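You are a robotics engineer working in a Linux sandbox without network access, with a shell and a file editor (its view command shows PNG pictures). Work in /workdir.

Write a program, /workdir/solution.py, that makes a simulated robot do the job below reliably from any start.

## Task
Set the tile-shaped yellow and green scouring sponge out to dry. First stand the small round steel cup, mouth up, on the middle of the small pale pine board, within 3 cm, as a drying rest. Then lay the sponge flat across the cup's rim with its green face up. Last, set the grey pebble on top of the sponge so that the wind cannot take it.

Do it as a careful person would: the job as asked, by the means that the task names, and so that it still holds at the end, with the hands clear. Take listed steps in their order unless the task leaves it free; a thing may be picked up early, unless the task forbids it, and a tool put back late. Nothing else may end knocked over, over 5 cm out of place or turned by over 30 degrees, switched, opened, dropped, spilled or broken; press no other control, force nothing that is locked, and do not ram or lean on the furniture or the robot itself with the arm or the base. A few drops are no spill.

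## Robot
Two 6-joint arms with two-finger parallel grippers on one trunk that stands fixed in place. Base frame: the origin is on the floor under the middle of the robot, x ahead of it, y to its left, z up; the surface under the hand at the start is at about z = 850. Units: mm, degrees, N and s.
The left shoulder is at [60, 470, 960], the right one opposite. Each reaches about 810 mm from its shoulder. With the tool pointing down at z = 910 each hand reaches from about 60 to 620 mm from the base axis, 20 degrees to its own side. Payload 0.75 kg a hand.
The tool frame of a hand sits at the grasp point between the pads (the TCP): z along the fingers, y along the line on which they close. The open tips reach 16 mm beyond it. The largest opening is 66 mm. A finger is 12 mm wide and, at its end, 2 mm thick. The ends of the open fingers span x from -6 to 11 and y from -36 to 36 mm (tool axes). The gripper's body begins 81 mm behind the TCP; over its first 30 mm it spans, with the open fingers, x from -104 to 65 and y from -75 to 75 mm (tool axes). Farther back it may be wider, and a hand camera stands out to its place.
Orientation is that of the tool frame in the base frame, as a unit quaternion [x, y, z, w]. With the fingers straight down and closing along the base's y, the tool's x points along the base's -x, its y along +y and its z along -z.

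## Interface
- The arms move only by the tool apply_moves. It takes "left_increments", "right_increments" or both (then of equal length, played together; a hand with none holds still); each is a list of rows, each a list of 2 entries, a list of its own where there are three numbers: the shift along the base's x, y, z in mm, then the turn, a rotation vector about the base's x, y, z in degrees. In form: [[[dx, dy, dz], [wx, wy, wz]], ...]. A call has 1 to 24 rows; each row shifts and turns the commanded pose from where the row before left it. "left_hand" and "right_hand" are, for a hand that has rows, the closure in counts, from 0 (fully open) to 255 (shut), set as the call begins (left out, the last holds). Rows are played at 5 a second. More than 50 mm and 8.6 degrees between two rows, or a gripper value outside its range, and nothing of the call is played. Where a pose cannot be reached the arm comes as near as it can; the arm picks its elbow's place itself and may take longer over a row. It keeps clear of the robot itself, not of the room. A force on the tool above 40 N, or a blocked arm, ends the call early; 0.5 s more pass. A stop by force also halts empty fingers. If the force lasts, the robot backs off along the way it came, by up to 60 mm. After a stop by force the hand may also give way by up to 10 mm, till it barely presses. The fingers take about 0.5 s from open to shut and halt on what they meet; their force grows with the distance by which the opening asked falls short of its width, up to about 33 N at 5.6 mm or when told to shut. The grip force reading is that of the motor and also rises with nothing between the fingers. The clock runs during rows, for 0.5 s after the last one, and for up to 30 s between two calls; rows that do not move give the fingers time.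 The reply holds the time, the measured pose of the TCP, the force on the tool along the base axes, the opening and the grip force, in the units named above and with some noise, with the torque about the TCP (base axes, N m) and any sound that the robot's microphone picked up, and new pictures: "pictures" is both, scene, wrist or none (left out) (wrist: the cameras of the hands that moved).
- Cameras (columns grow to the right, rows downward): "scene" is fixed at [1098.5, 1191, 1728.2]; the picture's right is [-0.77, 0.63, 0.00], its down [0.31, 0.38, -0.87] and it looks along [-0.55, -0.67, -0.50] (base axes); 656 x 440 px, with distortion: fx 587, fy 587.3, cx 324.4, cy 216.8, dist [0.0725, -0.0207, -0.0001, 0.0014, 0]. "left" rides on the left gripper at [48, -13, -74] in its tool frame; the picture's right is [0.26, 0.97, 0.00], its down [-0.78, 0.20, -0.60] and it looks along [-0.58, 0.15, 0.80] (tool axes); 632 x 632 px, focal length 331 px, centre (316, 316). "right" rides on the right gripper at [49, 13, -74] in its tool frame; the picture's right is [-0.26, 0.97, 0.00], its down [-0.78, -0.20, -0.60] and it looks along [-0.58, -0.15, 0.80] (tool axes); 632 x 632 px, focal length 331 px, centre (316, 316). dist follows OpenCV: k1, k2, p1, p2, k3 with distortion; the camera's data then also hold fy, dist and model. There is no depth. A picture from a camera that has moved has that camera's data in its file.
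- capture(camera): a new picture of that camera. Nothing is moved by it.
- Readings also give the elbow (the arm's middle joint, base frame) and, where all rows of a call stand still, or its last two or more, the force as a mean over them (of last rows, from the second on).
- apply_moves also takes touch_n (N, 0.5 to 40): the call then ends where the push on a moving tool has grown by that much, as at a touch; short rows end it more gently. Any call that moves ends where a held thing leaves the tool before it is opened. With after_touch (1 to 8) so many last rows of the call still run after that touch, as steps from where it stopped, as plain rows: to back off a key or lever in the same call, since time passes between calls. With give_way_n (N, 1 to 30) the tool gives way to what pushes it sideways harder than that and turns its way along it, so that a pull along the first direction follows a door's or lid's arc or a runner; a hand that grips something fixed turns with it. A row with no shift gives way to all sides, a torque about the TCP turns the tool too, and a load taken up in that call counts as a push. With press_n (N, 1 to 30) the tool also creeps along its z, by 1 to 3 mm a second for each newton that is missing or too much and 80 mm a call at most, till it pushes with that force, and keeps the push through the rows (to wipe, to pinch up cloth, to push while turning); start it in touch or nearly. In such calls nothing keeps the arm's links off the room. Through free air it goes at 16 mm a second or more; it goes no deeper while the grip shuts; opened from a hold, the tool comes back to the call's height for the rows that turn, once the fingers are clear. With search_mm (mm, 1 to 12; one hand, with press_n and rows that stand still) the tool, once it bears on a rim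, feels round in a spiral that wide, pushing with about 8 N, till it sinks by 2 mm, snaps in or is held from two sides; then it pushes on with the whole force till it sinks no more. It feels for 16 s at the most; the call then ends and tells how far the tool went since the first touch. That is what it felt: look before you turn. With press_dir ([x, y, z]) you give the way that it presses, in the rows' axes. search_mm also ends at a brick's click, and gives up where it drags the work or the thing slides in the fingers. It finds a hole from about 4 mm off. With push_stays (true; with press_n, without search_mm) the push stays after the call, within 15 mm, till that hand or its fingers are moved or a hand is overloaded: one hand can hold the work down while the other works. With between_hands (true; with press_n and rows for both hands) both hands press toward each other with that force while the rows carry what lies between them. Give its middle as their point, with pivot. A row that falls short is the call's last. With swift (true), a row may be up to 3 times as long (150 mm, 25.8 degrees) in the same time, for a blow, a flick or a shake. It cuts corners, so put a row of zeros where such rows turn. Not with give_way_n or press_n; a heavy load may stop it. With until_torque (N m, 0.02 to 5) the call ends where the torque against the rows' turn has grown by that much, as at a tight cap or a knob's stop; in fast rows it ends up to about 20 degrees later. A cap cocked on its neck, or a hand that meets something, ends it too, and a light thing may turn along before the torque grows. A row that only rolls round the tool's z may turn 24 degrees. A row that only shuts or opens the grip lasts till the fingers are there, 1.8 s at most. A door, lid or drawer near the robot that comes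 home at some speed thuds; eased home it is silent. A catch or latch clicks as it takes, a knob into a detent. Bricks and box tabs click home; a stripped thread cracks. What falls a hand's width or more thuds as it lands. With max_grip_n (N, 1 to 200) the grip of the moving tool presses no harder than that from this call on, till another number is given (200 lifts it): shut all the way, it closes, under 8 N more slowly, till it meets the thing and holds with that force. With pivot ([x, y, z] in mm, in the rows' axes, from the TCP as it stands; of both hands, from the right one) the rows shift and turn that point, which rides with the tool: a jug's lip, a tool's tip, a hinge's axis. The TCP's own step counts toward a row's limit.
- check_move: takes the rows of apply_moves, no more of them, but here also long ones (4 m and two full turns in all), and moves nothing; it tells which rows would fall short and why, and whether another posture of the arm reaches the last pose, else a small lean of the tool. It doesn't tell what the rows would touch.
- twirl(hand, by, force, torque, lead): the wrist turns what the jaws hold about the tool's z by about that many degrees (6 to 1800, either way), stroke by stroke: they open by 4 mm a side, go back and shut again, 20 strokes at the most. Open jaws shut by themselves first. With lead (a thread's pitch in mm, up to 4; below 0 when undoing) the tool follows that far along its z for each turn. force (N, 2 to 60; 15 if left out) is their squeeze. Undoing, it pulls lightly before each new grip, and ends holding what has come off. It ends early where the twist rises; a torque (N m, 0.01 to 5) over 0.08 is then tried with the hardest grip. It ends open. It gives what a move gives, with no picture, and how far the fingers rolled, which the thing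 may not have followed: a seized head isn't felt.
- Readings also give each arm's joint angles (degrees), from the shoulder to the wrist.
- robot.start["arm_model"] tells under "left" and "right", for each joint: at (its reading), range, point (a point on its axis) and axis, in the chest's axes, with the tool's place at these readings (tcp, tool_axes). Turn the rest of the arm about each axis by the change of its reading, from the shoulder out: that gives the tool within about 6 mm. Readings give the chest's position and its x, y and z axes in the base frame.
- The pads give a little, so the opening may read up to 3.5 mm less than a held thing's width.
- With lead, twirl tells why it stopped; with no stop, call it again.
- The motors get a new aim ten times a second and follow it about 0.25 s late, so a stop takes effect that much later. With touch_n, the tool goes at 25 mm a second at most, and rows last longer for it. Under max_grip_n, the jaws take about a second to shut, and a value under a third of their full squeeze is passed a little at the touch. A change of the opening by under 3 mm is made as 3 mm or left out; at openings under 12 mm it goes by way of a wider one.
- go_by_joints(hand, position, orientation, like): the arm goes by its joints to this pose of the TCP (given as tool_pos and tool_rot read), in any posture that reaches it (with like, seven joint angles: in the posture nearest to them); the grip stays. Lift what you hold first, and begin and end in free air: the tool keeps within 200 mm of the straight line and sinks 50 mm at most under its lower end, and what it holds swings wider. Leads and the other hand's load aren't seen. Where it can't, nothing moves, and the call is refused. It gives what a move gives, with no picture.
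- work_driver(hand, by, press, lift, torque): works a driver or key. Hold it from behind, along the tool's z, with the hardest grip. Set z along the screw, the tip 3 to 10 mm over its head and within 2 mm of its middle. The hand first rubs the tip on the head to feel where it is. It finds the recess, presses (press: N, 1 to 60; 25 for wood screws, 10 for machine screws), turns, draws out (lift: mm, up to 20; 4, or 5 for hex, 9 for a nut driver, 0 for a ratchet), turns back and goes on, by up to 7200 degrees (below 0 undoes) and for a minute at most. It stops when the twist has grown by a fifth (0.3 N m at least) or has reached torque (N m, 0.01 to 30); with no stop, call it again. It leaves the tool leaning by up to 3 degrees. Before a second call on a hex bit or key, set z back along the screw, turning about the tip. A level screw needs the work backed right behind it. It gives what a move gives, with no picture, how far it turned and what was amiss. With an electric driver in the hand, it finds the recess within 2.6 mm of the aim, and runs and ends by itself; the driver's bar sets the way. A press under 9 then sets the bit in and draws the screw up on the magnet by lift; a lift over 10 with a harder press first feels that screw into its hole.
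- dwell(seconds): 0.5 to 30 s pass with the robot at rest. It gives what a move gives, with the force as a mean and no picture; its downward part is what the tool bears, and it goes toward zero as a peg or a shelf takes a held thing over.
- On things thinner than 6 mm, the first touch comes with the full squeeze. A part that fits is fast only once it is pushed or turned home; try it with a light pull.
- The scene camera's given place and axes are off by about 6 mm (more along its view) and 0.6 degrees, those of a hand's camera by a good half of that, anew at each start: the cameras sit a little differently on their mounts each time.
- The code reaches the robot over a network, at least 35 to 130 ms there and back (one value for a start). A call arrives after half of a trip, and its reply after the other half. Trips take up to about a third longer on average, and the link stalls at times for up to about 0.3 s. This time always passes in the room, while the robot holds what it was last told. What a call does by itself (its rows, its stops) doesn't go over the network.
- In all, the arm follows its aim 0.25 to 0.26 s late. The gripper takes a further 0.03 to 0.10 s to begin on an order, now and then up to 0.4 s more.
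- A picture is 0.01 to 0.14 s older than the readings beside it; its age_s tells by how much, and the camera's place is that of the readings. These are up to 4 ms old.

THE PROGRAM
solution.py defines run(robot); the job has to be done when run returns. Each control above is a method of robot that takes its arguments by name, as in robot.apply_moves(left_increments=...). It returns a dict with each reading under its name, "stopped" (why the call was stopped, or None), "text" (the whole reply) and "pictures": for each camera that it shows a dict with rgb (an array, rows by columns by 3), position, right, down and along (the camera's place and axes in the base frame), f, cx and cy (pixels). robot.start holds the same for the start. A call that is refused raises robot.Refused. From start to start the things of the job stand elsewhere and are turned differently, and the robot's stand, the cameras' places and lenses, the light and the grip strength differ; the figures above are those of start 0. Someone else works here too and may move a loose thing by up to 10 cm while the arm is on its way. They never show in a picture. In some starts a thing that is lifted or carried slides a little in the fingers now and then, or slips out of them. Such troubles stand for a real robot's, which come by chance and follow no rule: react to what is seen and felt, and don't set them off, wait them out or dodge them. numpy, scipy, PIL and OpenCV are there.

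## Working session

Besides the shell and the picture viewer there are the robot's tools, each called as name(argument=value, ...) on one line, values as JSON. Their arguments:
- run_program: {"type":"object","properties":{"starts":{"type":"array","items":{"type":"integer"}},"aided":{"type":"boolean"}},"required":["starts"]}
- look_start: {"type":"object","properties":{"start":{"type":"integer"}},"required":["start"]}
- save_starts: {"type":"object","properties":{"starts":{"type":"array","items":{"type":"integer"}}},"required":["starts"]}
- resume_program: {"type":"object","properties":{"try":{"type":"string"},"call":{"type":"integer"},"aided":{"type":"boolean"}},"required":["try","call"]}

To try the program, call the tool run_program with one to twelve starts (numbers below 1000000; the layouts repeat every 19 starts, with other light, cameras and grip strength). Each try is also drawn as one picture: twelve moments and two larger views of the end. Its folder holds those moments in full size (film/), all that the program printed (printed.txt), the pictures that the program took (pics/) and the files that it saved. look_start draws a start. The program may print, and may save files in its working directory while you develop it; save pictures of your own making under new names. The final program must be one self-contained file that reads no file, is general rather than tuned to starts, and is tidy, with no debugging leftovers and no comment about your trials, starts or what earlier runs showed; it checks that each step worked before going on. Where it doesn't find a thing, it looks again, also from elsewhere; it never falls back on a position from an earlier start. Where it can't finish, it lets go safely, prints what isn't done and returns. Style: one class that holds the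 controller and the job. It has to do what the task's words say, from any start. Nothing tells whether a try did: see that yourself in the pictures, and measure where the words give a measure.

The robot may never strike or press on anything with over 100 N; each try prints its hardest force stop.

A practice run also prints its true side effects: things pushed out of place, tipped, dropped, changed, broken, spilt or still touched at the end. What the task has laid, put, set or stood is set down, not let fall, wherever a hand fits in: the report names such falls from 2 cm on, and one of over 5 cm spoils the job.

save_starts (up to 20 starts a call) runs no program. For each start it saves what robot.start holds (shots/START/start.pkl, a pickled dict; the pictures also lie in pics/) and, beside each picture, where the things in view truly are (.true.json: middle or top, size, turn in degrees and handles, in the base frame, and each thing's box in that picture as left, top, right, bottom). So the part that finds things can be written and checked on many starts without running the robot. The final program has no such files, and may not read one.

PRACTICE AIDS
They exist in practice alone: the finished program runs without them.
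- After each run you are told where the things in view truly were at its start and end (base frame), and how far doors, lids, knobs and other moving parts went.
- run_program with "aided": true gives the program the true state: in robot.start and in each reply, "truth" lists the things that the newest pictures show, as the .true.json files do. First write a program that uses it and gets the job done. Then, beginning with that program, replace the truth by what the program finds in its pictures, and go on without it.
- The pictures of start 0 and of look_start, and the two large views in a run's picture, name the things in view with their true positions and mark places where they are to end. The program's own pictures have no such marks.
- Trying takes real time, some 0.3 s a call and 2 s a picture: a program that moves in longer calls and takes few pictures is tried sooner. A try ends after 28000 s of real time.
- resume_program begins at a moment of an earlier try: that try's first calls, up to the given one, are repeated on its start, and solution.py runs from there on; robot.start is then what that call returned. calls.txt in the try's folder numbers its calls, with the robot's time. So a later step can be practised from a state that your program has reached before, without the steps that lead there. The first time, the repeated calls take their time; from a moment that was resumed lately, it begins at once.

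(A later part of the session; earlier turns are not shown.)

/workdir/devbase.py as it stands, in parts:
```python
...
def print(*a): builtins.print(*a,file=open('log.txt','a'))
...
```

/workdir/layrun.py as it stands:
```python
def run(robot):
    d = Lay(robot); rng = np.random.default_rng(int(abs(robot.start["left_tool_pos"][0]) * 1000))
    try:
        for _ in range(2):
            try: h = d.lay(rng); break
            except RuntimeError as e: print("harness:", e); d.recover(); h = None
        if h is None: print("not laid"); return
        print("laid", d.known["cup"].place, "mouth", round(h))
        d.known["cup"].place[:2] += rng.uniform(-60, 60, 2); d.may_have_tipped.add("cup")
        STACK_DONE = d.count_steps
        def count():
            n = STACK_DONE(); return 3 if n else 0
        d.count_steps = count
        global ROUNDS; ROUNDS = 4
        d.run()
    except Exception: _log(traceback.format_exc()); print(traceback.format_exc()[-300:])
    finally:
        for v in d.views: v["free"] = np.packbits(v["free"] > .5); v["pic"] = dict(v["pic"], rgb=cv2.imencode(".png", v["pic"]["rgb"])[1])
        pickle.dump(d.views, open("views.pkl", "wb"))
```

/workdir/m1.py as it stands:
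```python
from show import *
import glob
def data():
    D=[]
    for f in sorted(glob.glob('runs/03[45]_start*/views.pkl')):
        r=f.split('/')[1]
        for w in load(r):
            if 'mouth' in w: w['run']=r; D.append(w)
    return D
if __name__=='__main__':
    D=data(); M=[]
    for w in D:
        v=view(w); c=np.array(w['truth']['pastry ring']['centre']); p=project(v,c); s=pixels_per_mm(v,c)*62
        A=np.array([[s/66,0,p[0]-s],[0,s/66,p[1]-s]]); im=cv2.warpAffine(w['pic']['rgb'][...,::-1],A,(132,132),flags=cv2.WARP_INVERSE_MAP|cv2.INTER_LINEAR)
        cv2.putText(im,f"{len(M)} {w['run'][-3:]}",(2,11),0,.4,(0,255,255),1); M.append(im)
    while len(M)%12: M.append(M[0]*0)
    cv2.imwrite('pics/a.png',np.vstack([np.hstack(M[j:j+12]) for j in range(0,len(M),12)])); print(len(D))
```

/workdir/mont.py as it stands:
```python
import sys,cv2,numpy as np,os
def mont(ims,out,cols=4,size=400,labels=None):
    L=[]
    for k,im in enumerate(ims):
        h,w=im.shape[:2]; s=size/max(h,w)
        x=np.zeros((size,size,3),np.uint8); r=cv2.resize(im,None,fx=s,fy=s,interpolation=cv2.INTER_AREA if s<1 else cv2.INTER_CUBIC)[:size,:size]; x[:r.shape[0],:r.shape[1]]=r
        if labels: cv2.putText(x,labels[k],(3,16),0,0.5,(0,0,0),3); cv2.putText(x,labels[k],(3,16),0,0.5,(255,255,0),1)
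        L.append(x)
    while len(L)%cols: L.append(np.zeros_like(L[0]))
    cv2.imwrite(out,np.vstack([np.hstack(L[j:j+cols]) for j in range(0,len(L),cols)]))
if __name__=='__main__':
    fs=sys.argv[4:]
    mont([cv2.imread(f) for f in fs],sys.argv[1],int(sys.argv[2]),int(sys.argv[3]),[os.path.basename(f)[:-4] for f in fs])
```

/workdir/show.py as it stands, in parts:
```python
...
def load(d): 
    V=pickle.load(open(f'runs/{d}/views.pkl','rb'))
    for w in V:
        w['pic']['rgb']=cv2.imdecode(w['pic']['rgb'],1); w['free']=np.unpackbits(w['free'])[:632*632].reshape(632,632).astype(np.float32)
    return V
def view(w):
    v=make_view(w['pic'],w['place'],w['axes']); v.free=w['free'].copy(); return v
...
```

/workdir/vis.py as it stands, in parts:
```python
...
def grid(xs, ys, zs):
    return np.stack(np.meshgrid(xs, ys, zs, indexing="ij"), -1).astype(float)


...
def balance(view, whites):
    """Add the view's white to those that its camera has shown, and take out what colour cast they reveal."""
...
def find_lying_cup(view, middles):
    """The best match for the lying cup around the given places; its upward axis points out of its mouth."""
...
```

```bash
cd /workdir && for r in 320 322 323 324 325 326 330 331 334; do echo == $r; grep -v "^      #" runs/037_start$r/log.txt | awk '/^LAID/{c=NR; s=""} {s=s"\n"$0} END{print s}' | grep "lying\|TIPPED\|TROUBLE\|search cup\|LAID" | sed "s/'name': 'pastry ring', //; s/'size.*'yaw/'yaw/; s/, 'foot.*//; s/array//" | cut -c1-120 | head -$([ $r = 325 ] && echo 22 || echo 12); done; python3 - <<'E'
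from show import *
for r,k in (('037_start330','cloth weight'),('037_start334','pine board')):
    last=None
    for w in load(r):
        c=w['truth'].get(k,{}).get('centre')
        if c!=last: print(r,w['n'],c); last=c
E
grep -n "^LA" runs/037_start330/log.txt runs/037_start334/log.txt | cut -c1-60; grep -A1 "^LAID" runs/037_start330/log.txt runs/037_start334/log.txt | grep "#" | cut -c1-60
```

```text
== 320
LAID 41.71716869668283 {'centre': [416.0, 185.0, 881.0], 'yaw': 146.0, 'tilt': 85
#62 lying [418.  181.5 874. ] sc 0.53 mouth 45 (([ 2. , -3.5, -7. ]), 85)
#64 lying [416.  183.5 882. ] sc 0.48 mouth 56 (([ 0. , -1.5,  1. ]), 85)
   lying -> True
#80 TIPPED {'centre': [388.0, 153.0, 865.0], 'yaw': -165.0, 'tilt': 0
#82 search cup [384.1 149.5 880.9] sc 0.88 slant 4.1 yaw 0 -true [-3.9 -3.5  0.4]
#87 search cup [390.2 159.8 880. ] sc 0.88 slant 1.9 yaw 180 -true [ 2.2  6.8 -0.5]
== 322
LAID 63.97262661489639 {'centre': [512.0, 132.0, 882.0], 'yaw': 151.0, 'tilt': 82
#57 lying [517.5 128.5 882. ] sc 0.48 mouth 60 (([ 5.5, -3.5,  0. ]), 82)
#59 lying [517.5 130.5 874. ] sc 0.52 mouth 53 (([ 5.5, -1.5, -8. ]), 82)
   lying -> True
#76 TIPPED {'centre': [491.0, 97.0, 865.0], 'yaw': 160.0, 'tilt': 0
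#78 search cup [493.5  96.6 880.7] sc 0.96 slant 4.6 yaw 0 -true [ 2.5 -0.4  0.2]
#134 search cup [ 454.5 -117.4  894.5] sc 0.94 slant 4.5 yaw 180 -true [ 0.5  6.6 -1. ]
== 323
LAID -136.01885552411864 {'centre': [529.0, 132.0, 882.0], 'yaw': 165.0, 'tilt': 79
#59 lying [527.7 128.4 874. ] sc 0.52 mouth -128 (([-1.3, -3.6, -8. ]), 79)
#61 lying [525.7 132.4 882. ] sc 0.52 mouth -128 (([-3.3,  0.4,  0. ]), 79)
   lying -> True
#76 TIPPED {'centre': [556.0, 162.0, 865.0], 'yaw': -161.0, 'tilt': 0
#78 search cup [551.7 159.8 880.4] sc 0.97 slant 3.6 yaw 180 -true [-4.3 -2.2 -0.1]
== 324
LAID -140.98033071168575 {'centre': [439.0, 163.0, 882.0], 'yaw': 112.0, 'tilt': 79
#82 lying [441.  153.5 874. ] sc 0.55 mouth -150 (([ 2. , -9.5, -8. ]), 79)
#84 lying [437.  159.5 882. ] sc 0.67 mouth -150 (([-2. , -3.5,  0. ]), 79)
   lying -> True
#100 TIPPED {'centre': [468.0, 176.0, 865.0], 'yaw': 112.0, 'tilt': 0
#102 search cup [469.2 169.3 872.7] sc 0.97 slant 3.7 yaw 0 -true [ 1.2 -6.7 -7.8]
#150 search cup [578.3  -5.7 892.2] sc 0.92 slant 2.7 yaw 0 -true [ 1.3  3.3 -3.3]
== 325
LAID 56.54021261290335 {'centre': [419.0, 116.0, 881.0], 'yaw': -19.0, 'tilt': 85
#121 lying [414.2  94.7 874. ] sc 0.56 mouth 60 (([ -4.8, -21.3,  -7. ]), 85)
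#126 lying [416.2 112.7 874. ] sc 0.42 mouth -22 (([-2.8, -3.3, -7. ]), 85)
#128 lying [418.2 118.7 890. ] sc 0.44 mouth 67 (([-0.8,  2.7,  9. ]), 85)
   lying -> False
#134 search cup NONE
#140 lying [406. 250. 874.] sc 0.49 mouth -22 (([-13., 134.,  -7.]), 85)
#142 lying [414. 246. 874.] sc 0.55 mouth -30 (([ -5., 130.,  -7.]), 85)
   lying -> True
#157 TIPPED {'centre': [419.0, 116.0, 881.0], 'yaw': -19.0, 'tilt': 85
#159 search cup NONE
#164 search cup NONE
#167 search cup NONE
#170 search cup NONE
#172 search cup NONE
#176 search cup NONE
#179 search cup NONE
#184 search cup NONE
#186 search cup NONE
#186 TROUBLE RuntimeError: the cup is not to be found
#193 lying [406. 250. 874.] sc 0.51 mouth -22 (([-13., 134.,  -7.]), 85)
#195 lying [414. 246. 874.] sc 0.54 mouth -34 (([ -5., 130.,  -7.]), 85)
== 326
LAID 58.73010838936464 {'centre': [477.0, 93.0, 882.0], 'yaw': -9.0, 'tilt': 79
#61 lying [478.6  92.9 874. ] sc 0.69 mouth 37 (([ 1.6, -0.1, -8. ]), 79)
#63 lying [472.6 100.9 890. ] sc 0.54 mouth 34 (([-4.4,  7.9,  8. ]), 79)
   lying -> True
#79 TIPPED {'centre': [436.0, 78.0, 865.0], 'yaw': 34.0, 'tilt': 0
#82 search cup [439.6  77.8 875.1] sc 0.99 slant 4.8 yaw 0 -true [ 3.6 -0.2 -5.4]
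#87 search cup [442.8  79.8 873.8] sc 0.90 slant 1.6 yaw 0 -true [ 6.8  1.8 -6.7]
#107 TROUBLE RuntimeError: the fingers do not get round the cup
#116 search cup [445.5  77.9 874.2] sc 0.89 slant 1.4 yaw 180 -true [ 9.5 -0.1 -6.3]
== 330
LAID 61.16852078522076 {'centre': [435.0, 145.0, 881.0], 'yaw': -4.0, 'tilt': 85
#148 lying [455.  120.5 882. ] sc 0.66 mouth 172 (([-7. ,  6.5, 17. ]), 0)
#151 lying [457.  122.5 882. ] sc 0.69 mouth -176 (([-5. ,  8.5, 17. ]), 0)
   lying -> True
#167 TIPPED {'centre': [462.0, 114.0, 865.0], 'yaw': 52.0, 'tilt': 0
#169 search cup [460.4 115.8 875. ] sc 0.92 slant 3.7 yaw 180 -true [-1.6  1.8 -5.5]
== 331
LAID 41.724498208905665 {'centre': [407.0, 181.0, 881.0], 'yaw': 130.0, 'tilt': 85
#56 lying [409.6 193.5 874. ] sc 0.68 mouth 49 (([ 2.6, 12.5, -7. ]), 85)
#58 lying [409.6 185.5 874. ] sc 0.48 mouth 49 (([ 2.6,  4.5, -7. ]), 85)
#59 lying [409.6 185.5 874. ] sc 0.48 mouth 49 (([ 2.6,  4.5, -7. ]), 85)
   lying -> True
#74 TIPPED {'centre': [388.0, 152.0, 865.0], 'yaw': 77.0, 'tilt': 0
#76 search cup [390.2 160.7 879.1] sc 0.96 slant 6.4 yaw 0 -true [ 2.2  8.7 -1.4]
== 334
LAID 59.890271719019594 {'centre': [456.0, 125.0, 882.0], 'yaw': 147.0, 'tilt': 79
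#160 lying [451.4 128.9 882. ] sc 0.54 mouth 49 (([-4.6,  3.9,  0. ]), 79)
#162 lying [455.4 124.9 874. ] sc 0.50 mouth 52 (([-0.6, -0.1, -8. ]), 79)
   lying -> True
#179 TIPPED {'centre': [433.0, 91.0, 865.0], 'yaw': 174.0, 'tilt': 0
#181 search cup [431.1  92.8 876.9] sc 0.94 slant 3.7 yaw 0 -true [-1.9  1.8 -3.6]
#186 search cup [438.7  95.3 877.8] sc 0.96 slant 3.1 yaw 0 -true [ 5.7  4.3 -2.7]
#190 search cup [430.8  94.  877.8] sc 0.94 slant 4.0 yaw 0 -true [-2.2  3.  -2.7]
037_start330 7 [351.0, 132.0, 867.0]
037_start330 148 [499.0, 204.0, 867.0]
037_start334 6 [433.0, -62.0, 857.0]
037_start334 109 [435.0, -84.0, 857.0]
037_start334 232 [436.0, -83.0, 857.0]
runs/037_start330/log.txt:35:LAY -31 {'name': 'pastry ring',
runs/037_start330/log.txt:37:LAY -59 {'name': 'pastry ring',
runs/037_start330/log.txt:47:LAY down {'name': 'pastry ring'
runs/037_start330/log.txt:53:LAID 63.80435146914562 {'name':
runs/037_start330/log.txt:82:LAY -31 {'name': 'pastry ring',
runs/037_start330/log.txt:85:LAY -52 {'name': 'pastry ring',
runs/037_start330/log.txt:95:LAY down {'name': 'pastry ring'
runs/037_start330/log.txt:101:LAID 61.16852078522076 {'name'
runs/037_start334/log.txt:33:LAY -31 {'name': 'pastry ring',
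runs/037_start334/log.txt:35:LAY -51 {'name': 'pastry ring',
runs/037_start334/log.txt:45:LAY down {'name': 'pastry ring'
runs/037_start334/log.txt:51:LAID -98.29945056844248 {'name'
runs/037_start334/log.txt:99:LAY -31 {'name': 'pastry ring',
runs/037_start334/log.txt:101:LAY -62 {'name': 'pastry ring'
runs/037_start334/log.txt:102:LAY -62 {'name': 'pastry ring'
runs/037_start334/log.txt:109:LAY down {'name': 'pastry ring
runs/037_start334/log.txt:115:LAID -116.20230786319179 {'nam
runs/037_start334/log.txt:144:LAY -31 {'name': 'pastry ring'
runs/037_start334/log.txt:147:LAY -54 {'name': 'pastry ring'
runs/037_start334/log.txt:157:LAY down {'name': 'pastry ring
runs/037_start334/log.txt:163:LAID 59.890271719019594 {'name
runs/037_start330/log.txt-      #52 l by [-44.2 -37.9  23.3]
runs/037_start330/log.txt-      #99 l by [-162.6  549.8  102
runs/037_start334/log.txt-      #49 l by [-5.6 62.  22.4] at
runs/037_start334/log.txt-      #108 l by [ 9.2 32.9 22.1] a
runs/037_start334/log.txt-      #155 l by [-137.   540.8  10
```

```bash
cd /workdir && python3 show.py 037_start325 121 142 320 && cat > m5.py <<'E'
from m1 import *
import vis
from multiprocessing import Pool
D=[w for w in data() if w['hand']=='left'][::2]
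def one(a):
    vis.BASE_RADIUS,vis.LYING_TILT,vis.RIM_RADIUS=a; S=[]
    for w in D:
        v=view(w); balance(v,[]); c=np.array(w['truth']['pastry ring']['centre']); st=np.arange(-16,17,4.)
        S.append(vis.find_lying_cup(v,(c+grid(st,st,[0])).reshape(-1,3)).score)
    return a,np.round([np.mean(S),np.percentile(S,20)],3)
if __name__=='__main__':
    for r in Pool(2).map(one,[(b,80,35) for b in (27,28,29,30,31,32)]+[(30,t,35) for t in (76,84)]+[(30,80,34),(30,80,36)]): print(r)
E
OMP_NUM_THREADS=1 python3 m5.py
```

```text
((27, 80, 35), array([0.589, 0.552]))
((28, 80, 35), array([0.583, 0.527]))
((29, 80, 35), array([0.573, 0.523]))
((30, 80, 35), array([0.561, 0.525]))
((31, 80, 35), array([0.54 , 0.511]))
((32, 80, 35), array([0.517, 0.469]))
((30, 76, 35), array([0.543, 0.467]))
((30, 84, 35), array([0.526, 0.461]))
((30, 80, 34), array([0.568, 0.52 ]))
((30, 80, 36), array([0.547, 0.512]))
```

View /workdir/pics/a.png

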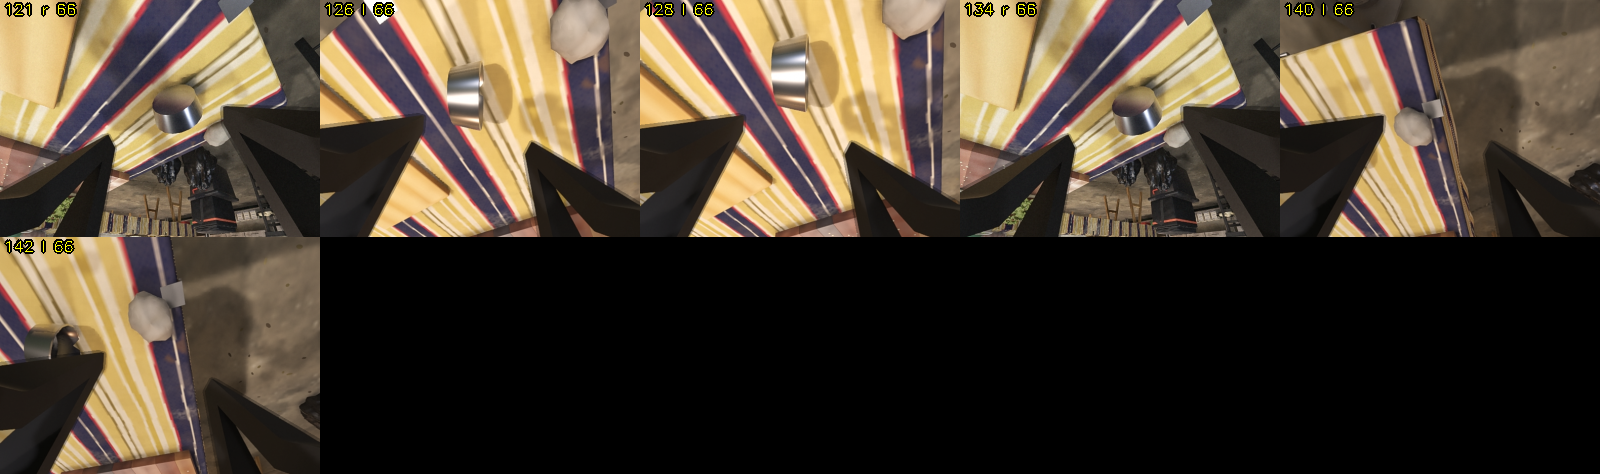

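```bash
cd /workdir && ls && wc -l vis.py job.py devtail.py laytail.py layrun.py && cat vis.py
```

```text
a1.py
a2.py
a3.py
a4.py
a4.txt
a5.py
a6.py
a7.py
a8.py
a9.py
aided1.py
b1.py
b2.py
b3.py
b4.py
b5.pkl
b5.py
b6.py
b7.py
brief.sh
c1.py
c2.pkl
c2.py
c3.py
c4.py
crops.py
devbase.py
devtail.py
e1.py
e2.py
ex2.py
f1.pkl
f1.py
f2.py
final_a.py
final_b.py
g1.py
h1.py
h2.py
h3.py
job.py
job_v1.py
job_v2.py
job_v3.py
job_v4.py
job_v5.py
job_v6.py
k1.py
k2.py
k3.py
kin.py
laydata.py
layrun.py
laytail.py
lib.py
ly.py
m1.py
m2.py
m3.py
m4.py
m5.py
mis.py
mont.py
p1.py
pick.py
pics
runs
s1.pkl
s1.py
s2.py
shots
show.py
sol_dev.py
solution.py
start0
summ.py
t1.pkl
t1.py
t2.py
t3.py
t4.py
t5.py
t6.py
t7.py
tp.pkl
truepose.py
v1.py
vis.py
vis_old.py
vis_v6.py
w1.py
  515 vis.py
  810 job.py
   85 devtail.py
   31 laytail.py
   19 layrun.py
 1460 total
"""Stand the steel cup on the pine board, lay the sponge across it and weigh it down with the pebble.

Lengths are in mm and angles in degrees, in the base frame unless a name says otherwise.
"""
from itertools import product
from types import SimpleNamespace

import cv2
import numpy as np
from scipy.ndimage import gaussian_filter1d, maximum_filter, minimum_filter1d
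from scipy.optimize import least_squares
from scipy.spatial.transform import Rotation

UP = np.array([0.0, 0.0, 1.0])
TABLE_Z = 850.0
WORK_AREA = ((240.0, 800.0), (-520.0, 460.0))

BOARD = np.array([260.0, 190.0, 15.0])
SPONGE = np.array([90.0, 60.0, 30.0])
GREEN_LAYER = 7.7
RIM_RADIUS, BASE_RADIUS = 35.0, 29.0
PEBBLE_AXES = np.array([29.5, 24.5, 17.8])

# The usual least and greatest redness and yellowness of the cloth's white stripes.
USUAL_WHITE = ((0.0, 0.04), (0.05, 0.14))

# A thing's place is the middle of the cup's rim, of the sponge's green face, or of the pebble.
PLACE_HEIGHT = {"cup": 31.0, "sponge": 30.0, "pebble": 17.5}

# A cup on its side: the height of its middle, and how far its axis leans from the vertical.
LYING_HEIGHT, LYING_TILT = 32.0, 80.0


# ---------------------------------------------------------------- geometry

def unit(vectors):
    return vectors / (np.linalg.norm(vectors, axis=-1, keepdims=True) + 1e-9)


def turn(rotvec):
    return Rotation.from_rotvec(rotvec, degrees=True).as_matrix()


def rotvec_of(matrix):
    return Rotation.from_matrix(matrix).as_rotvec(degrees=True)


def way(heading):
    return np.array([np.cos(np.radians(heading)), np.sin(np.radians(heading)), 0.0])


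def heading_of(vector):
    return np.degrees(np.arctan2(vector[1], vector[0]))


def apart(a, b):
    """Distance in plan."""
    return np.linalg.norm((a - b)[..., :2], axis=-1)


def grid(xs, ys, zs):
    return np.stack(np.meshgrid(xs, ys, zs, indexing="ij"), -1).astype(float)


def solve(misfit, start, doubts, tolerance):
    """Least squares that discounts misfits beyond the tolerance, and keeps each change near zero by its doubt."""
    def residuals(change):
        off = misfit(change)
        return np.r_[np.sign(off) * tolerance * np.sqrt(np.log1p((off / tolerance) ** 2)), change / doubts]
    return least_squares(residuals, start, max_nfev=25)


def thing(place, axes=np.eye(3), score=0.0):
    """A thing's pose: its place, and as columns its long, short and upward axes."""
    return SimpleNamespace(place=np.array(place, float), axes=axes, score=score)


def best_first(things):
    return sorted(things, key=lambda each: -each.score)


# ---------------------------------------------------------------- pictures

def make_view(picture, place=None, axes=None):
    """A picture with its camera and its colours as brightness, redness and yellowness."""
    red, green, blue = np.log(cv2.GaussianBlur(picture["rgb"].astype(np.float32), (0, 0), 0.7) + 12).transpose(2, 0, 1)
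    return SimpleNamespace(
        colour=np.dstack([(red + green + blue) / 3, red - green, green - blue]),
        free=np.ones(red.shape, np.float32),
        place=np.array(picture["position"], float) if place is None else place,
        axes=np.array([picture["right"], picture["down"], picture["along"]], float) if axes is None else axes,
        focal=np.array([picture["f"], picture.get("fy", picture["f"])], float),
        centre=np.array([picture["cx"], picture["cy"]], float),
        dist=np.array(picture.get("dist", np.zeros(5)), float))


def project(view, points):
    local = (points - view.place) @ view.axes.T
    x, y = np.moveaxis(local[..., :2] / np.maximum(local[..., 2:], 1.0), -1, 0)
    if np.any(view.dist):
        k1, k2, p1, p2, k3 = view.dist
        r2 = np.minimum(x * x + y * y, 1.5)
        radial = 1 + r2 * (k1 + r2 * (k2 + r2 * k3))
        x, y = (x * radial + 2 * p1 * x * y + p2 * (r2 + 2 * x * x),
                y * radial + 2 * p2 * x * y + p1 * (r2 + 2 * y * y))
    return np.stack([x, y], -1) * view.focal + view.centre


def sample(image, pixels):
    """The image's values between its pixels; zero outside."""
    count, channels = pixels.size // 2, image.shape[2:]
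    block = np.resize(np.clip(pixels, -9, 9999).astype(np.float32), (count // 1024 + 1, 1024, 2))
    values = cv2.remap(image, block, None, cv2.INTER_LINEAR)
    return values.reshape(-1, *channels)[:count].reshape(*pixels.shape[:-1], *channels)


def pixels_per_mm(view, place):
    return view.focal[0] / max((place - view.place) @ view.axes[2], 40.0)


def loop_normals(loop):
    """Unit normals of closed curves, pointing outward."""
    along = np.roll(loop, -1, -2) - np.roll(loop, 1, -2)
    normals = unit(np.stack([along[..., 1], -along[..., 0]], -1))
    outward = (normals * (loop - loop.mean(-2, keepdims=True))).sum((-1, -2), keepdims=True)
    return normals * np.sign(outward)


def table_white(view):
    """The hue of the cloth's white stripes, or None if too little of the table is in view."""
    pixels = project(view, grid(np.arange(*WORK_AREA[0], 3), np.arange(*WORK_AREA[1], 3), [TABLE_Z]).reshape(-1, 3))
    colours = sample(view.colour, pixels)[sample(view.free, pixels) > 0.99]
    blue = colours @ [1, -1 / 3, -2 / 3]
    return np.median(colours[blue > np.percentile(blue, 93), 1:], 0) if len(blue) > 3000 else None


def balance(view, whites):
    """Add the view's white to those that its camera has shown, and take out what colour cast they reveal."""
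    white = table_white(view)
    if white is not None and len(whites) < 5:
        whites.append(white)
    if whites:
        white = np.median(whites, 0)
        view.colour[..., 1:] -= white - np.clip(white, *USUAL_WHITE)


def edge_directions(colour, blur):
    """Cosine and sine of twice the gradient's angle, times a strength that levels off at one."""
    smooth = cv2.GaussianBlur(colour * np.float32([0.6, 1.5, 1.2]), (0, 0), blur)
    dy, dx = (g * blur for g in np.gradient(smooth, axis=(0, 1)))
    energy = (dx * dx + dy * dy).sum(2) + 0.035 ** 2
    return (dx * dx - dy * dy).sum(2) / energy, 2 * (dx * dy).sum(2) / energy


def hide(view, points, margin):
    """Mark the part of the picture that a convex body covers."""
    hull = cv2.convexHull(np.clip(project(view, points), -3000, 3000).astype(np.int32))
    cv2.fillConvexPoly(view.free, hull, 0.0)
    cv2.polylines(view.free, [hull], True, 0.0, 2 * margin)


# ---------------------------------------------------------------- the board

def beyond_board(board, points):
    """How far points lie outside the board in plan; negative within it."""
    return (np.abs((points - board.place) @ board.axes) - BOARD / 2)[..., :2].max(-1)


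def hue_odds(colour, own, other):
    """For each cell, how much more its hue belongs to the cells of one mask than to those of the other: 0 to 1."""
    bins = np.moveaxis(np.clip((colour[..., 1:] + 0.2) / [0.008, 0.016], 0, 79).astype(int), -1, 0)

    def frequency(mask):
        counts = np.histogram2d(*bins[:, mask], bins=np.arange(81))[0] / max(mask.sum(), 1)
        return cv2.GaussianBlur(counts, (0, 0), 1.2)[tuple(bins)]

    return frequency(own) / (frequency(own) + frequency(other) + 1e-4)


def find_board(view):
    """Match the board in a plan view of the work area: by its edges and plain wood, then closely by its own hues."""
    cell = 2.5
    (near, far), sides = WORK_AREA
    cells = grid(np.arange(near - 40, far, cell), np.arange(*sides, cell), [TABLE_Z + BOARD[2]])[:, :, 0]
    colour = sample(view.colour, project(view, cells))
    cos2, sin2 = edge_directions(colour, 1.0)
    to_eye = view.place - cells.mean((0, 1))
    foot_shift = to_eye * BOARD[2] / to_eye[2]
    span = np.arange(-76, 77) * cell
    offsets = grid(span, span, [0])[:, :, 0]

    def match(image, kernel):
        kernel = kernel / np.abs(kernel).sum()
        return cv2.filter2D(image.astype(np.float32), -1, kernel.astype(np.float32), borderType=cv2.BORDER_CONSTANT)

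    def border(points):
        """Distance outside the outline, and the outline itself: positive at the ends, negative along the sides."""
        beyond = (np.abs(points) - BOARD / 2)[..., :2]
        return beyond.max(-1), np.exp(-0.5 * (beyond.max(-1) / 3) ** 2) * np.sign(beyond[..., 0] - beyond[..., 1])

    def best_at(yaw, wood, band, weights):
        axes = turn(UP * yaw)
        (off_top, top), (off_foot, foot) = border(offsets @ axes), border((offsets - foot_shift) @ axes)
        within, around = np.abs(off_top + band / 2) < band / 2, np.abs(np.minimum(off_top, off_foot) - band / 2) < band / 2
        across_ends = sin2 * np.sin(np.radians(2 * yaw)) - cos2 * np.cos(np.radians(2 * yaw))
        scores = (match(across_ends, top + 0.6 * foot * (off_top > 2))
                  + weights[0] * match(wood, within) - weights[1] * match(wood, around))
        return thing(cells[np.unravel_index(scores.argmax(), scores.shape)], axes, scores.max())

    def refined(rough):
        off = beyond_board(rough, cells)
        wood = hue_odds(colour, warm & (off < -12), (12 < off) & (off < 70))
        return [best_at(heading_of(rough.axes[:, 0]) + more, wood, 14, (1.5, 1.5)) for more in range(-14, 15)]

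    bright, redness, yellowness = colour.transpose(2, 0, 1)
    warm = (yellowness > 0.12) & (bright > 4.2) & (redness > -0.08)
    plain = warm * (1 - np.maximum(cos2, 0))
    leads = best_first(best_at(yaw, plain, 40, (0.5, 0.25)) for yaw in range(0, 180, 2))
    rivals = [each for each in leads if apart(each.place, leads[0].place) > 60 and each.score > 0.7 * leads[0].score]
    board = best_first(each for rough in leads[:1] + rivals[:1] for each in refined(rough))[0]
    return board if board.score > 0.6 else None


# ---------------------------------------------------------------- the cup and the pebble

def outline(kind, places, axes, eye, count):
    """Points on the cup's rim, or on the pebble's outline as seen from the eye."""
    angles = np.linspace(0, 2 * np.pi, count, endpoint=False)[:, None]
    places = places[..., None, :]
    if kind == "cup":
        return places + RIM_RADIUS * (np.cos(angles) * axes[:, 0] + np.sin(angles) * axes[:, 1])
    shape = axes * PEBBLE_AXES
    to_eye = (eye - places) @ np.linalg.inv(shape).T
    near = 1 / np.maximum((to_eye ** 2).sum(-1, keepdims=True), 1.5)
    across = unit(np.cross(to_eye, [0.01, 0.0, 1.0]))
    circle = np.cos(angles) * across + np.sin(angles) * np.cross(unit(to_eye), across)
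    return places + (to_eye * near + circle * np.sqrt(1 - near)) @ shape.T


def edge_field(view, blur):
    """The edge directions where the picture is free, and the mask of that."""
    return np.dstack([*edge_directions(view.colour, blur), np.ones_like(view.free)]).astype(np.float32) * view.free[..., None]


def round_scores(view, field, kind, places, axes):
    """How much each place looks like the thing: an edge all round, bare steel or stone within, colour without."""
    loop = project(view, outline(kind, places, axes, view.place, 32))
    nx, ny = np.moveaxis(loop_normals(loop), -1, 0)
    cos2, sin2, free = np.moveaxis(sample(field, loop), -1, 0)
    edge = (cos2 * (nx * nx - ny * ny) + sin2 * 2 * nx * ny).sum(-1) / np.maximum(free.sum(-1), 22)

    def rings(*scales):
        middle = loop.mean(-2, keepdims=True)
        pixels = np.concatenate([middle + scale * (loop[..., ::2, :] - middle) for scale in scales], -2)
        return sample(view.colour, pixels), sample(view.free, pixels) > 0.99

    def share(mask, seen):
        return (mask & seen).sum(-1) / np.maximum(seen.sum(-1), 0.5 * seen.shape[-1])

    (within, seen), (without, seen_without) = rings(0.4, 0.75), rings(1.3)
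    bright, redness, yellowness = np.moveaxis(within, -1, 0)
    typical = np.median(within, -2, keepdims=True)
    coloured = share(np.abs(without - typical)[..., 1:].max(-1) > 0.12, seen_without)
    grey = (np.abs(redness - 0.02) < 0.16) & (yellowness < 0.2)
    if kind == "cup":
        shaded = bright < np.maximum(4.6, np.median(without[..., 0], -1, keepdims=True) - 0.25)
        bare = share(grey & (yellowness > -0.35), seen) * np.minimum(1, 0.3 + 2 * share(shaded, seen))
    else:
        even = (np.abs(within - typical) < [0.55, 0.07, 0.08]).all(-1)
        bare = share(grey & even & (yellowness > -0.08), seen) ** 2 * np.clip((typical[..., 0, 0] - 4.1) / 0.6, 0, 1)
    return edge * bare * np.minimum(1, 0.3 + 2 * coloured)


def round_candidates(view, kind, places):
    """Separate matches for the cup or the pebble on a grid of places, the best first."""
    field = edge_field(view, max(0.6, 2.0 * pixels_per_mm(view, places.reshape(-1, 3).mean(0))))
    turns = [turn(UP * yaw) for yaw in (range(0, 180, 20) if kind == "pebble" else [0])]
    scores = np.array([round_scores(view, field, kind, row, turns[0]) for row in places])
    peaks = np.argwhere((scores == maximum_filter(scores, 11)) & (scores > 0.08))
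    steps = np.arange(-6, 6.1, 1.5)
    found = []
    for peak in sorted(map(tuple, peaks), key=lambda peak: -scores[peak])[:12]:
        near = places[peak] + grid(steps, steps, [0]).reshape(-1, 3)
        close = np.array([round_scores(view, field, kind, near, axes) for axes in turns])
        which_turn, which_place = np.unravel_index(close.argmax(), close.shape)
        found.append(thing(near[which_place], turns[which_turn], close.max()))
    return best_first(found)


def edge_points(view, loop, reach, blur, weights, inner=None):
    """The clearest colour edge across each point of a closed curve, and whether there is one.

    With an inner colour, edges count less once the way from within has left that colour.
    """
    normals = loop_normals(loop)
    step = max(0.25, blur / 3)
    offsets = np.arange(-reach - 3 * blur, reach + 3 * blur, step)
    pixels = loop[:, None] + normals[:, None] * offsets[:, None]
    colours = sample(view.colour, pixels) * weights
    change = gaussian_filter1d(colours, blur / step, axis=1, order=1, mode="nearest")
    strength = np.linalg.norm(change, axis=2) * blur / step
    clear = minimum_filter1d(sample(view.free, pixels), int(4 * blur / step) | 1, axis=1) > 0.99
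    strength *= clear * np.exp(-0.5 * (offsets / reach) ** 2) * (np.abs(offsets) <= reach)
    if inner is not None:
        strayed = np.maximum.accumulate(np.linalg.norm(colours - inner * weights, axis=2), axis=1)
        strength /= 1 + (np.roll(strayed, int((2 * blur + 1) / step), axis=1) / 0.3) ** 4
    best, each = strength.argmax(1), np.arange(len(loop))
    return pixels[each, best], normals, (strength[each, best] > 0.012) & clear[:, len(offsets) // 2]


def fit_round(view, kind, guess, height_doubt, turn_doubt):
    """Fit the cup's rim or the pebble's outline from a near guess; the score is the share that fits."""
    scale = pixels_per_mm(view, guess.place)
    is_cup = kind == "cup"
    weights = np.float32([0.6 if is_cup else 0.3, 1.5, 1.5])
    doubts = np.array([40, 40, height_doubt, *([turn_doubt, turn_doubt, 1] if is_cup else [2, 2, 6 * turn_doubt])])

    def loop_at(change):
        return project(view, outline(kind, guess.place + change[:3], turn(change[3:]) @ guess.axes, view.place, 72))

    def misfit(change):
        return ((loop_at(change) - points) * normals).sum(1)[good] / max(scale, 0.6)

    change = np.zeros(6)
    for reach in (6, 5, 4, 3, 2.5) if is_cup else (7, 6, 5, 5):
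        loop = loop_at(change)
        inner = None if is_cup else np.median(sample(view.colour, (loop + loop.mean(0)) / 2), 0)
        points, normals, good = edge_points(view, loop, max(1.5, reach * scale), max(0.6, 0.6 * scale), weights, inner)
        change = solve(misfit, change, doubts / (2 if is_cup else 4), reach / 3).x
    score = (np.abs(misfit(change)) < (1.3 if is_cup else 2.5)).sum() / len(good)
    return thing(guess.place + change[:3], turn(change[3:]) @ guess.axes, score)


def cloth_within(view, kind, found):
    """The share of the outline's inside that has the colours of the cloth or of wood."""
    loop = outline(kind, found.place, found.axes, view.place, 32)
    pixels = project(view, loop.mean(0) + (loop - loop.mean(0)) * np.linspace(0.3, 0.9, 5)[:, None, None])
    _, redness, yellowness = sample(view.colour, pixels)[sample(view.free, pixels) > 0.99].T
    return ((redness > 0.25) | (yellowness > 0.3) | (yellowness < -0.4)).sum() / max(len(redness), 1)


# ---------------------------------------------------------------- a cup on its side

def lying_scores(view, field, middles, axes):
    """How much each place looks like the lying cup: bare steel on top, and an outline that no stripes explain."""
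    mouth, angles = axes[:, 2], np.linspace(0, 2 * np.pi, 28, endpoint=False)[:, None]
    spokes = np.cos(angles) * axes[:, 0] + np.sin(angles) * axes[:, 1]
    wall_normals = spokes - mouth * (RIM_RADIUS - BASE_RADIUS) / PLACE_HEIGHT["cup"]
    half = mouth * PLACE_HEIGHT["cup"] / 2
    rim, base = middles[:, None] + half + RIM_RADIUS * spokes, middles[:, None] - half + BASE_RADIUS * spokes
    facing = ((view.place - rim) * wall_normals).sum(-1) > 0
    flank = facing & ~(np.roll(facing, 1, 1) & np.roll(facing, -1, 1))
    shown = np.hstack([facing | ((view.place - rim) @ mouth > 0), facing | ((view.place - base) @ mouth < 0), flank, flank])

    rim, base = project(view, rim), project(view, base)
    pixels = np.hstack([rim, base, 0.7 * rim + 0.3 * base, 0.3 * rim + 0.7 * base])
    strokes = np.hstack([np.roll(ring, 1, 1) - np.roll(ring, -1, 1) for ring in (rim, base)] + [rim - base] * 2)
    weights = (np.linalg.norm(strokes, axis=-1) * shown)[..., None]
    weights /= weights.sum(1, keepdims=True) + 1e-9
    x, y = np.moveaxis(unit(strokes), -1, 0)
    wanted = np.stack([y * y - x * x, -2 * x * y], -1)
    wanted -= (wanted * weights).sum(1, keepdims=True)
    edge = (sample(field, pixels)[..., :2] * wanted * weights).sum((1, 2)) / np.sqrt((wanted ** 2 * weights).sum((1, 2)) + 1e-9)

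    top = np.hstack([(share * rim + (1 - share) * base)[:, wall_normals[:, 2] > 0.7] for share in (0.25, 0.5, 0.75)])
    _, redness, yellowness = np.moveaxis(sample(view.colour, top), -1, 0)
    steel = (np.abs(redness) < 0.2) & (np.abs(yellowness) < 0.22) & (sample(view.free, top) > 0.99)
    return edge * (0.2 + 0.8 * steel.mean(-1))


def find_lying_cup(view, middles):
    """The best match for the lying cup around the given places; its upward axis points out of its mouth."""
    field = edge_field(view, 2.0 * pixels_per_mm(view, middles.mean(0)))
    near = grid(np.arange(-6, 7, 2), np.arange(-6, 7, 2), [-8, 0, 8]).reshape(-1, 3)

    def best_at(places, heading):
        axes = turn(way(heading + 90) * LYING_TILT)
        scores = lying_scores(view, field, places, axes)
        return thing(places[scores.argmax()], axes, scores.max())

    rough = best_first(best_at(middles, heading) for heading in range(0, 360, 15))[:6]
    return best_first(best_at(each.place + near, heading_of(each.axes[:, 2]) + more)
                      for each in rough for more in range(-8, 9, 4))[0]


def beyond_table(view, place):
    """Whether a place shows the dull floor rather than cloth or wood."""
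    pixels = project(view, place + grid(np.arange(-15, 16, 3), np.arange(-15, 16, 3), [0]).reshape(-1, 3))
    bright, redness, yellowness = sample(view.colour, pixels)[sample(view.free, pixels) > 0.99].T
    return ((bright < 5.0) & (redness < 0.25) & (np.abs(yellowness - 0.05) < 0.25)).sum() > 0.75 * len(bright) + 5


# ---------------------------------------------------------------- the sponge

def sponge_corners(sponge, depth):
    """The corners of the sponge's upper part, down to that depth."""
    corners = np.array(list(product([-0.5, 0.5], [-0.5, 0.5], [0, -1]))) * [*SPONGE[:2], depth]
    return sponge.place + corners @ sponge.axes.T


def hull_distance(corners, pixels):
    """How far each pixel lies outside the hull of the corners."""
    hull = corners[cv2.convexHull(corners.astype(np.float32), returnPoints=False)[:, 0]]
    return ((pixels[:, None] - hull) * side_normals(hull)).sum(2).max(1)


def side_normals(hull):
    sides = np.roll(hull, -1, 0) - hull
    return unit(np.c_[sides[:, 1], -sides[:, 0]])


def on_plane(view, pixel, height):
    """The point at that height that a pixel shows, or None above the horizon."""
    ideal = cv2.undistortPoints(((pixel - view.centre) / view.focal).reshape(1, 1, 2), np.eye(3), view.dist)
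    ray = np.r_[ideal.ravel(), 1] @ view.axes
    return view.place + ray * (height - view.place[2]) / ray[2] if ray[2] < -0.05 else None


def green_mask(view):
    _, redness, yellowness = view.colour.transpose(2, 0, 1)
    green = ((redness < -0.2) & (yellowness > 0.02) & (view.free > 0)).astype(np.uint8)
    return cv2.morphologyEx(green, cv2.MORPH_OPEN, np.ones((3, 3)))


def green_patches(view):
    patches = cv2.findContours(green_mask(view), cv2.RETR_EXTERNAL, cv2.CHAIN_APPROX_NONE)[0]
    return [patch[:, 0].astype(np.float32) for patch in patches if len(patch) > 30]


def sponge_candidates(view, height, height_doubt, turn_doubt):
    """Poses of the sponge that explain the picture's green patches, the best first."""
    found = []
    for patch in green_patches(view):
        place = on_plane(view, patch.mean(0), height)
        if place is None or not in_work_area(place):
            continue
        corners = project(view, sponge_corners(thing(place), GREEN_LAYER)).astype(np.float32)
        if 0.25 < cv2.contourArea(patch) / cv2.contourArea(cv2.convexHull(corners)) < 3:
            guesses = [thing(place, turn(UP * yaw)) for yaw in range(0, 180, 30)]
            found.append(fit_sponge(view, [patch], guesses, height_doubt, turn_doubt))
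    return best_first(found)


def follow_sponge(view, guess, height_doubt, turn_doubt):
    """Fit the sponge from a near guess."""
    corners = project(view, sponge_corners(guess, GREEN_LAYER))
    near = [patch for patch in green_patches(view) if hull_distance(corners, patch).min() < 0]
    return fit_sponge(view, near, [guess], height_doubt, turn_doubt)


def fit_sponge(view, patches, guesses, height_doubt, turn_doubt):
    """Fit the green layer's silhouette to the patches' borders; the score is the share that fits."""
    scale = pixels_per_mm(view, guesses[0].place)
    points = np.zeros((0, 2))
    for patch in patches:
        loop = gaussian_filter1d(patch, min(2.0, scale), axis=0, mode="wrap")[::max(1, len(patch) // 120)]
        edge, _, good = edge_points(view, loop, 2.5, 0.7, np.float32([0.5, 1.5, 0.5]))
        points = np.vstack([points, edge[good]])
    if len(points) < 20:
        return thing(guesses[0].place)
    doubts = np.array([60, 60, height_doubt, turn_doubt, turn_doubt, 200])

    def changed(guess, change):
        return thing(guess.place + change[:3], turn(change[3:]) @ guess.axes)

    def misfit_for(guess):
        return lambda change: hull_distance(project(view, sponge_corners(changed(guess, change), GREEN_LAYER)), points) / scale

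    rough, guess = min(((solve(misfit_for(guess), np.zeros(6), doubts / 3, 3), guess) for guess in guesses),
                       key=lambda each: each[0].cost)
    misfit = misfit_for(guess)
    change = solve(misfit, solve(misfit, rough.x, doubts, 1).x, doubts, 0.4).x
    found = changed(guess, change)
    inside = project(view, found.place + grid(np.linspace(-0.4, 0.4, 9), np.linspace(-0.4, 0.4, 7), [0]) * SPONGE @ found.axes.T)
    filled = sample(green_mask(view), inside).sum() / max(sample(view.free, inside).sum(), 10)
    found.score = (np.abs(misfit(change)) < 0.8 + 1.5 / scale).mean() * min(1, filled)
    return found


def in_work_area(place):
    return all(low < value < high for value, (low, high) in zip(place, WORK_AREA))


# ---------------------------------------------------------------- the fingers in a hand's picture

def finger_points(opening, side):
    """Corners of a finger in the tool frame: three at the tip, then those farther back."""
    corners = np.array([[7.9, 0, 16], [-1.7, 0, 16], [7.9, 3, 16], [-25.5, 6.5, -50], [15.3, 17.8, -20],
                        [21, 28, -45], [-25, 50, -55], [22, 0, -58]])
    return (corners + [0, opening / 2 - 0.14, 0]) * [1, side, 1]


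def mount_shift(view, opening):
    """How far a hand's camera truly sits from its given place, from the edges of the open fingers.

    The view is in the tool frame.
    """
    points, tangents = [], []
    for side, (first, last, count) in product((-1, 1), ((0, 1, 6), (1, 3, 16), (4, 2, 12))):
        a, b = finger_points(opening, side)[[first, last]]
        points += list(a + (b - a) * np.linspace(0.12, 0.9, count)[:, None])
        tangents += [unit(b - a) * side] * count
    points, bright = np.array(points), np.ascontiguousarray(view.colour[..., 0])
    along = unit(project(view, points + tangents) - project(view, points))
    outward = np.c_[-along[:, 1], along[:, 0]]
    shift = np.zeros(3)
    for step, reach, limit in ((1.0, 3.0, 0.4), (0.2, 1.0, 0.8)):
        span = np.arange(-12, 13) * step
        shifts = shift + grid(span, span, span).reshape(-1, 3)
        pixels = project(view, points - shifts[:, None])
        linear = np.exp(bright - 4.5) if step < 1 else bright
        contrast = sample(linear, pixels + reach * outward) - sample(linear, pixels - reach * outward)
        scores = (np.clip(contrast, -0.3, limit) if step == 1 else np.sign(contrast) * np.abs(contrast) ** limit).mean(1)
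        shift = shifts[scores.argmax()]
    return shift
```

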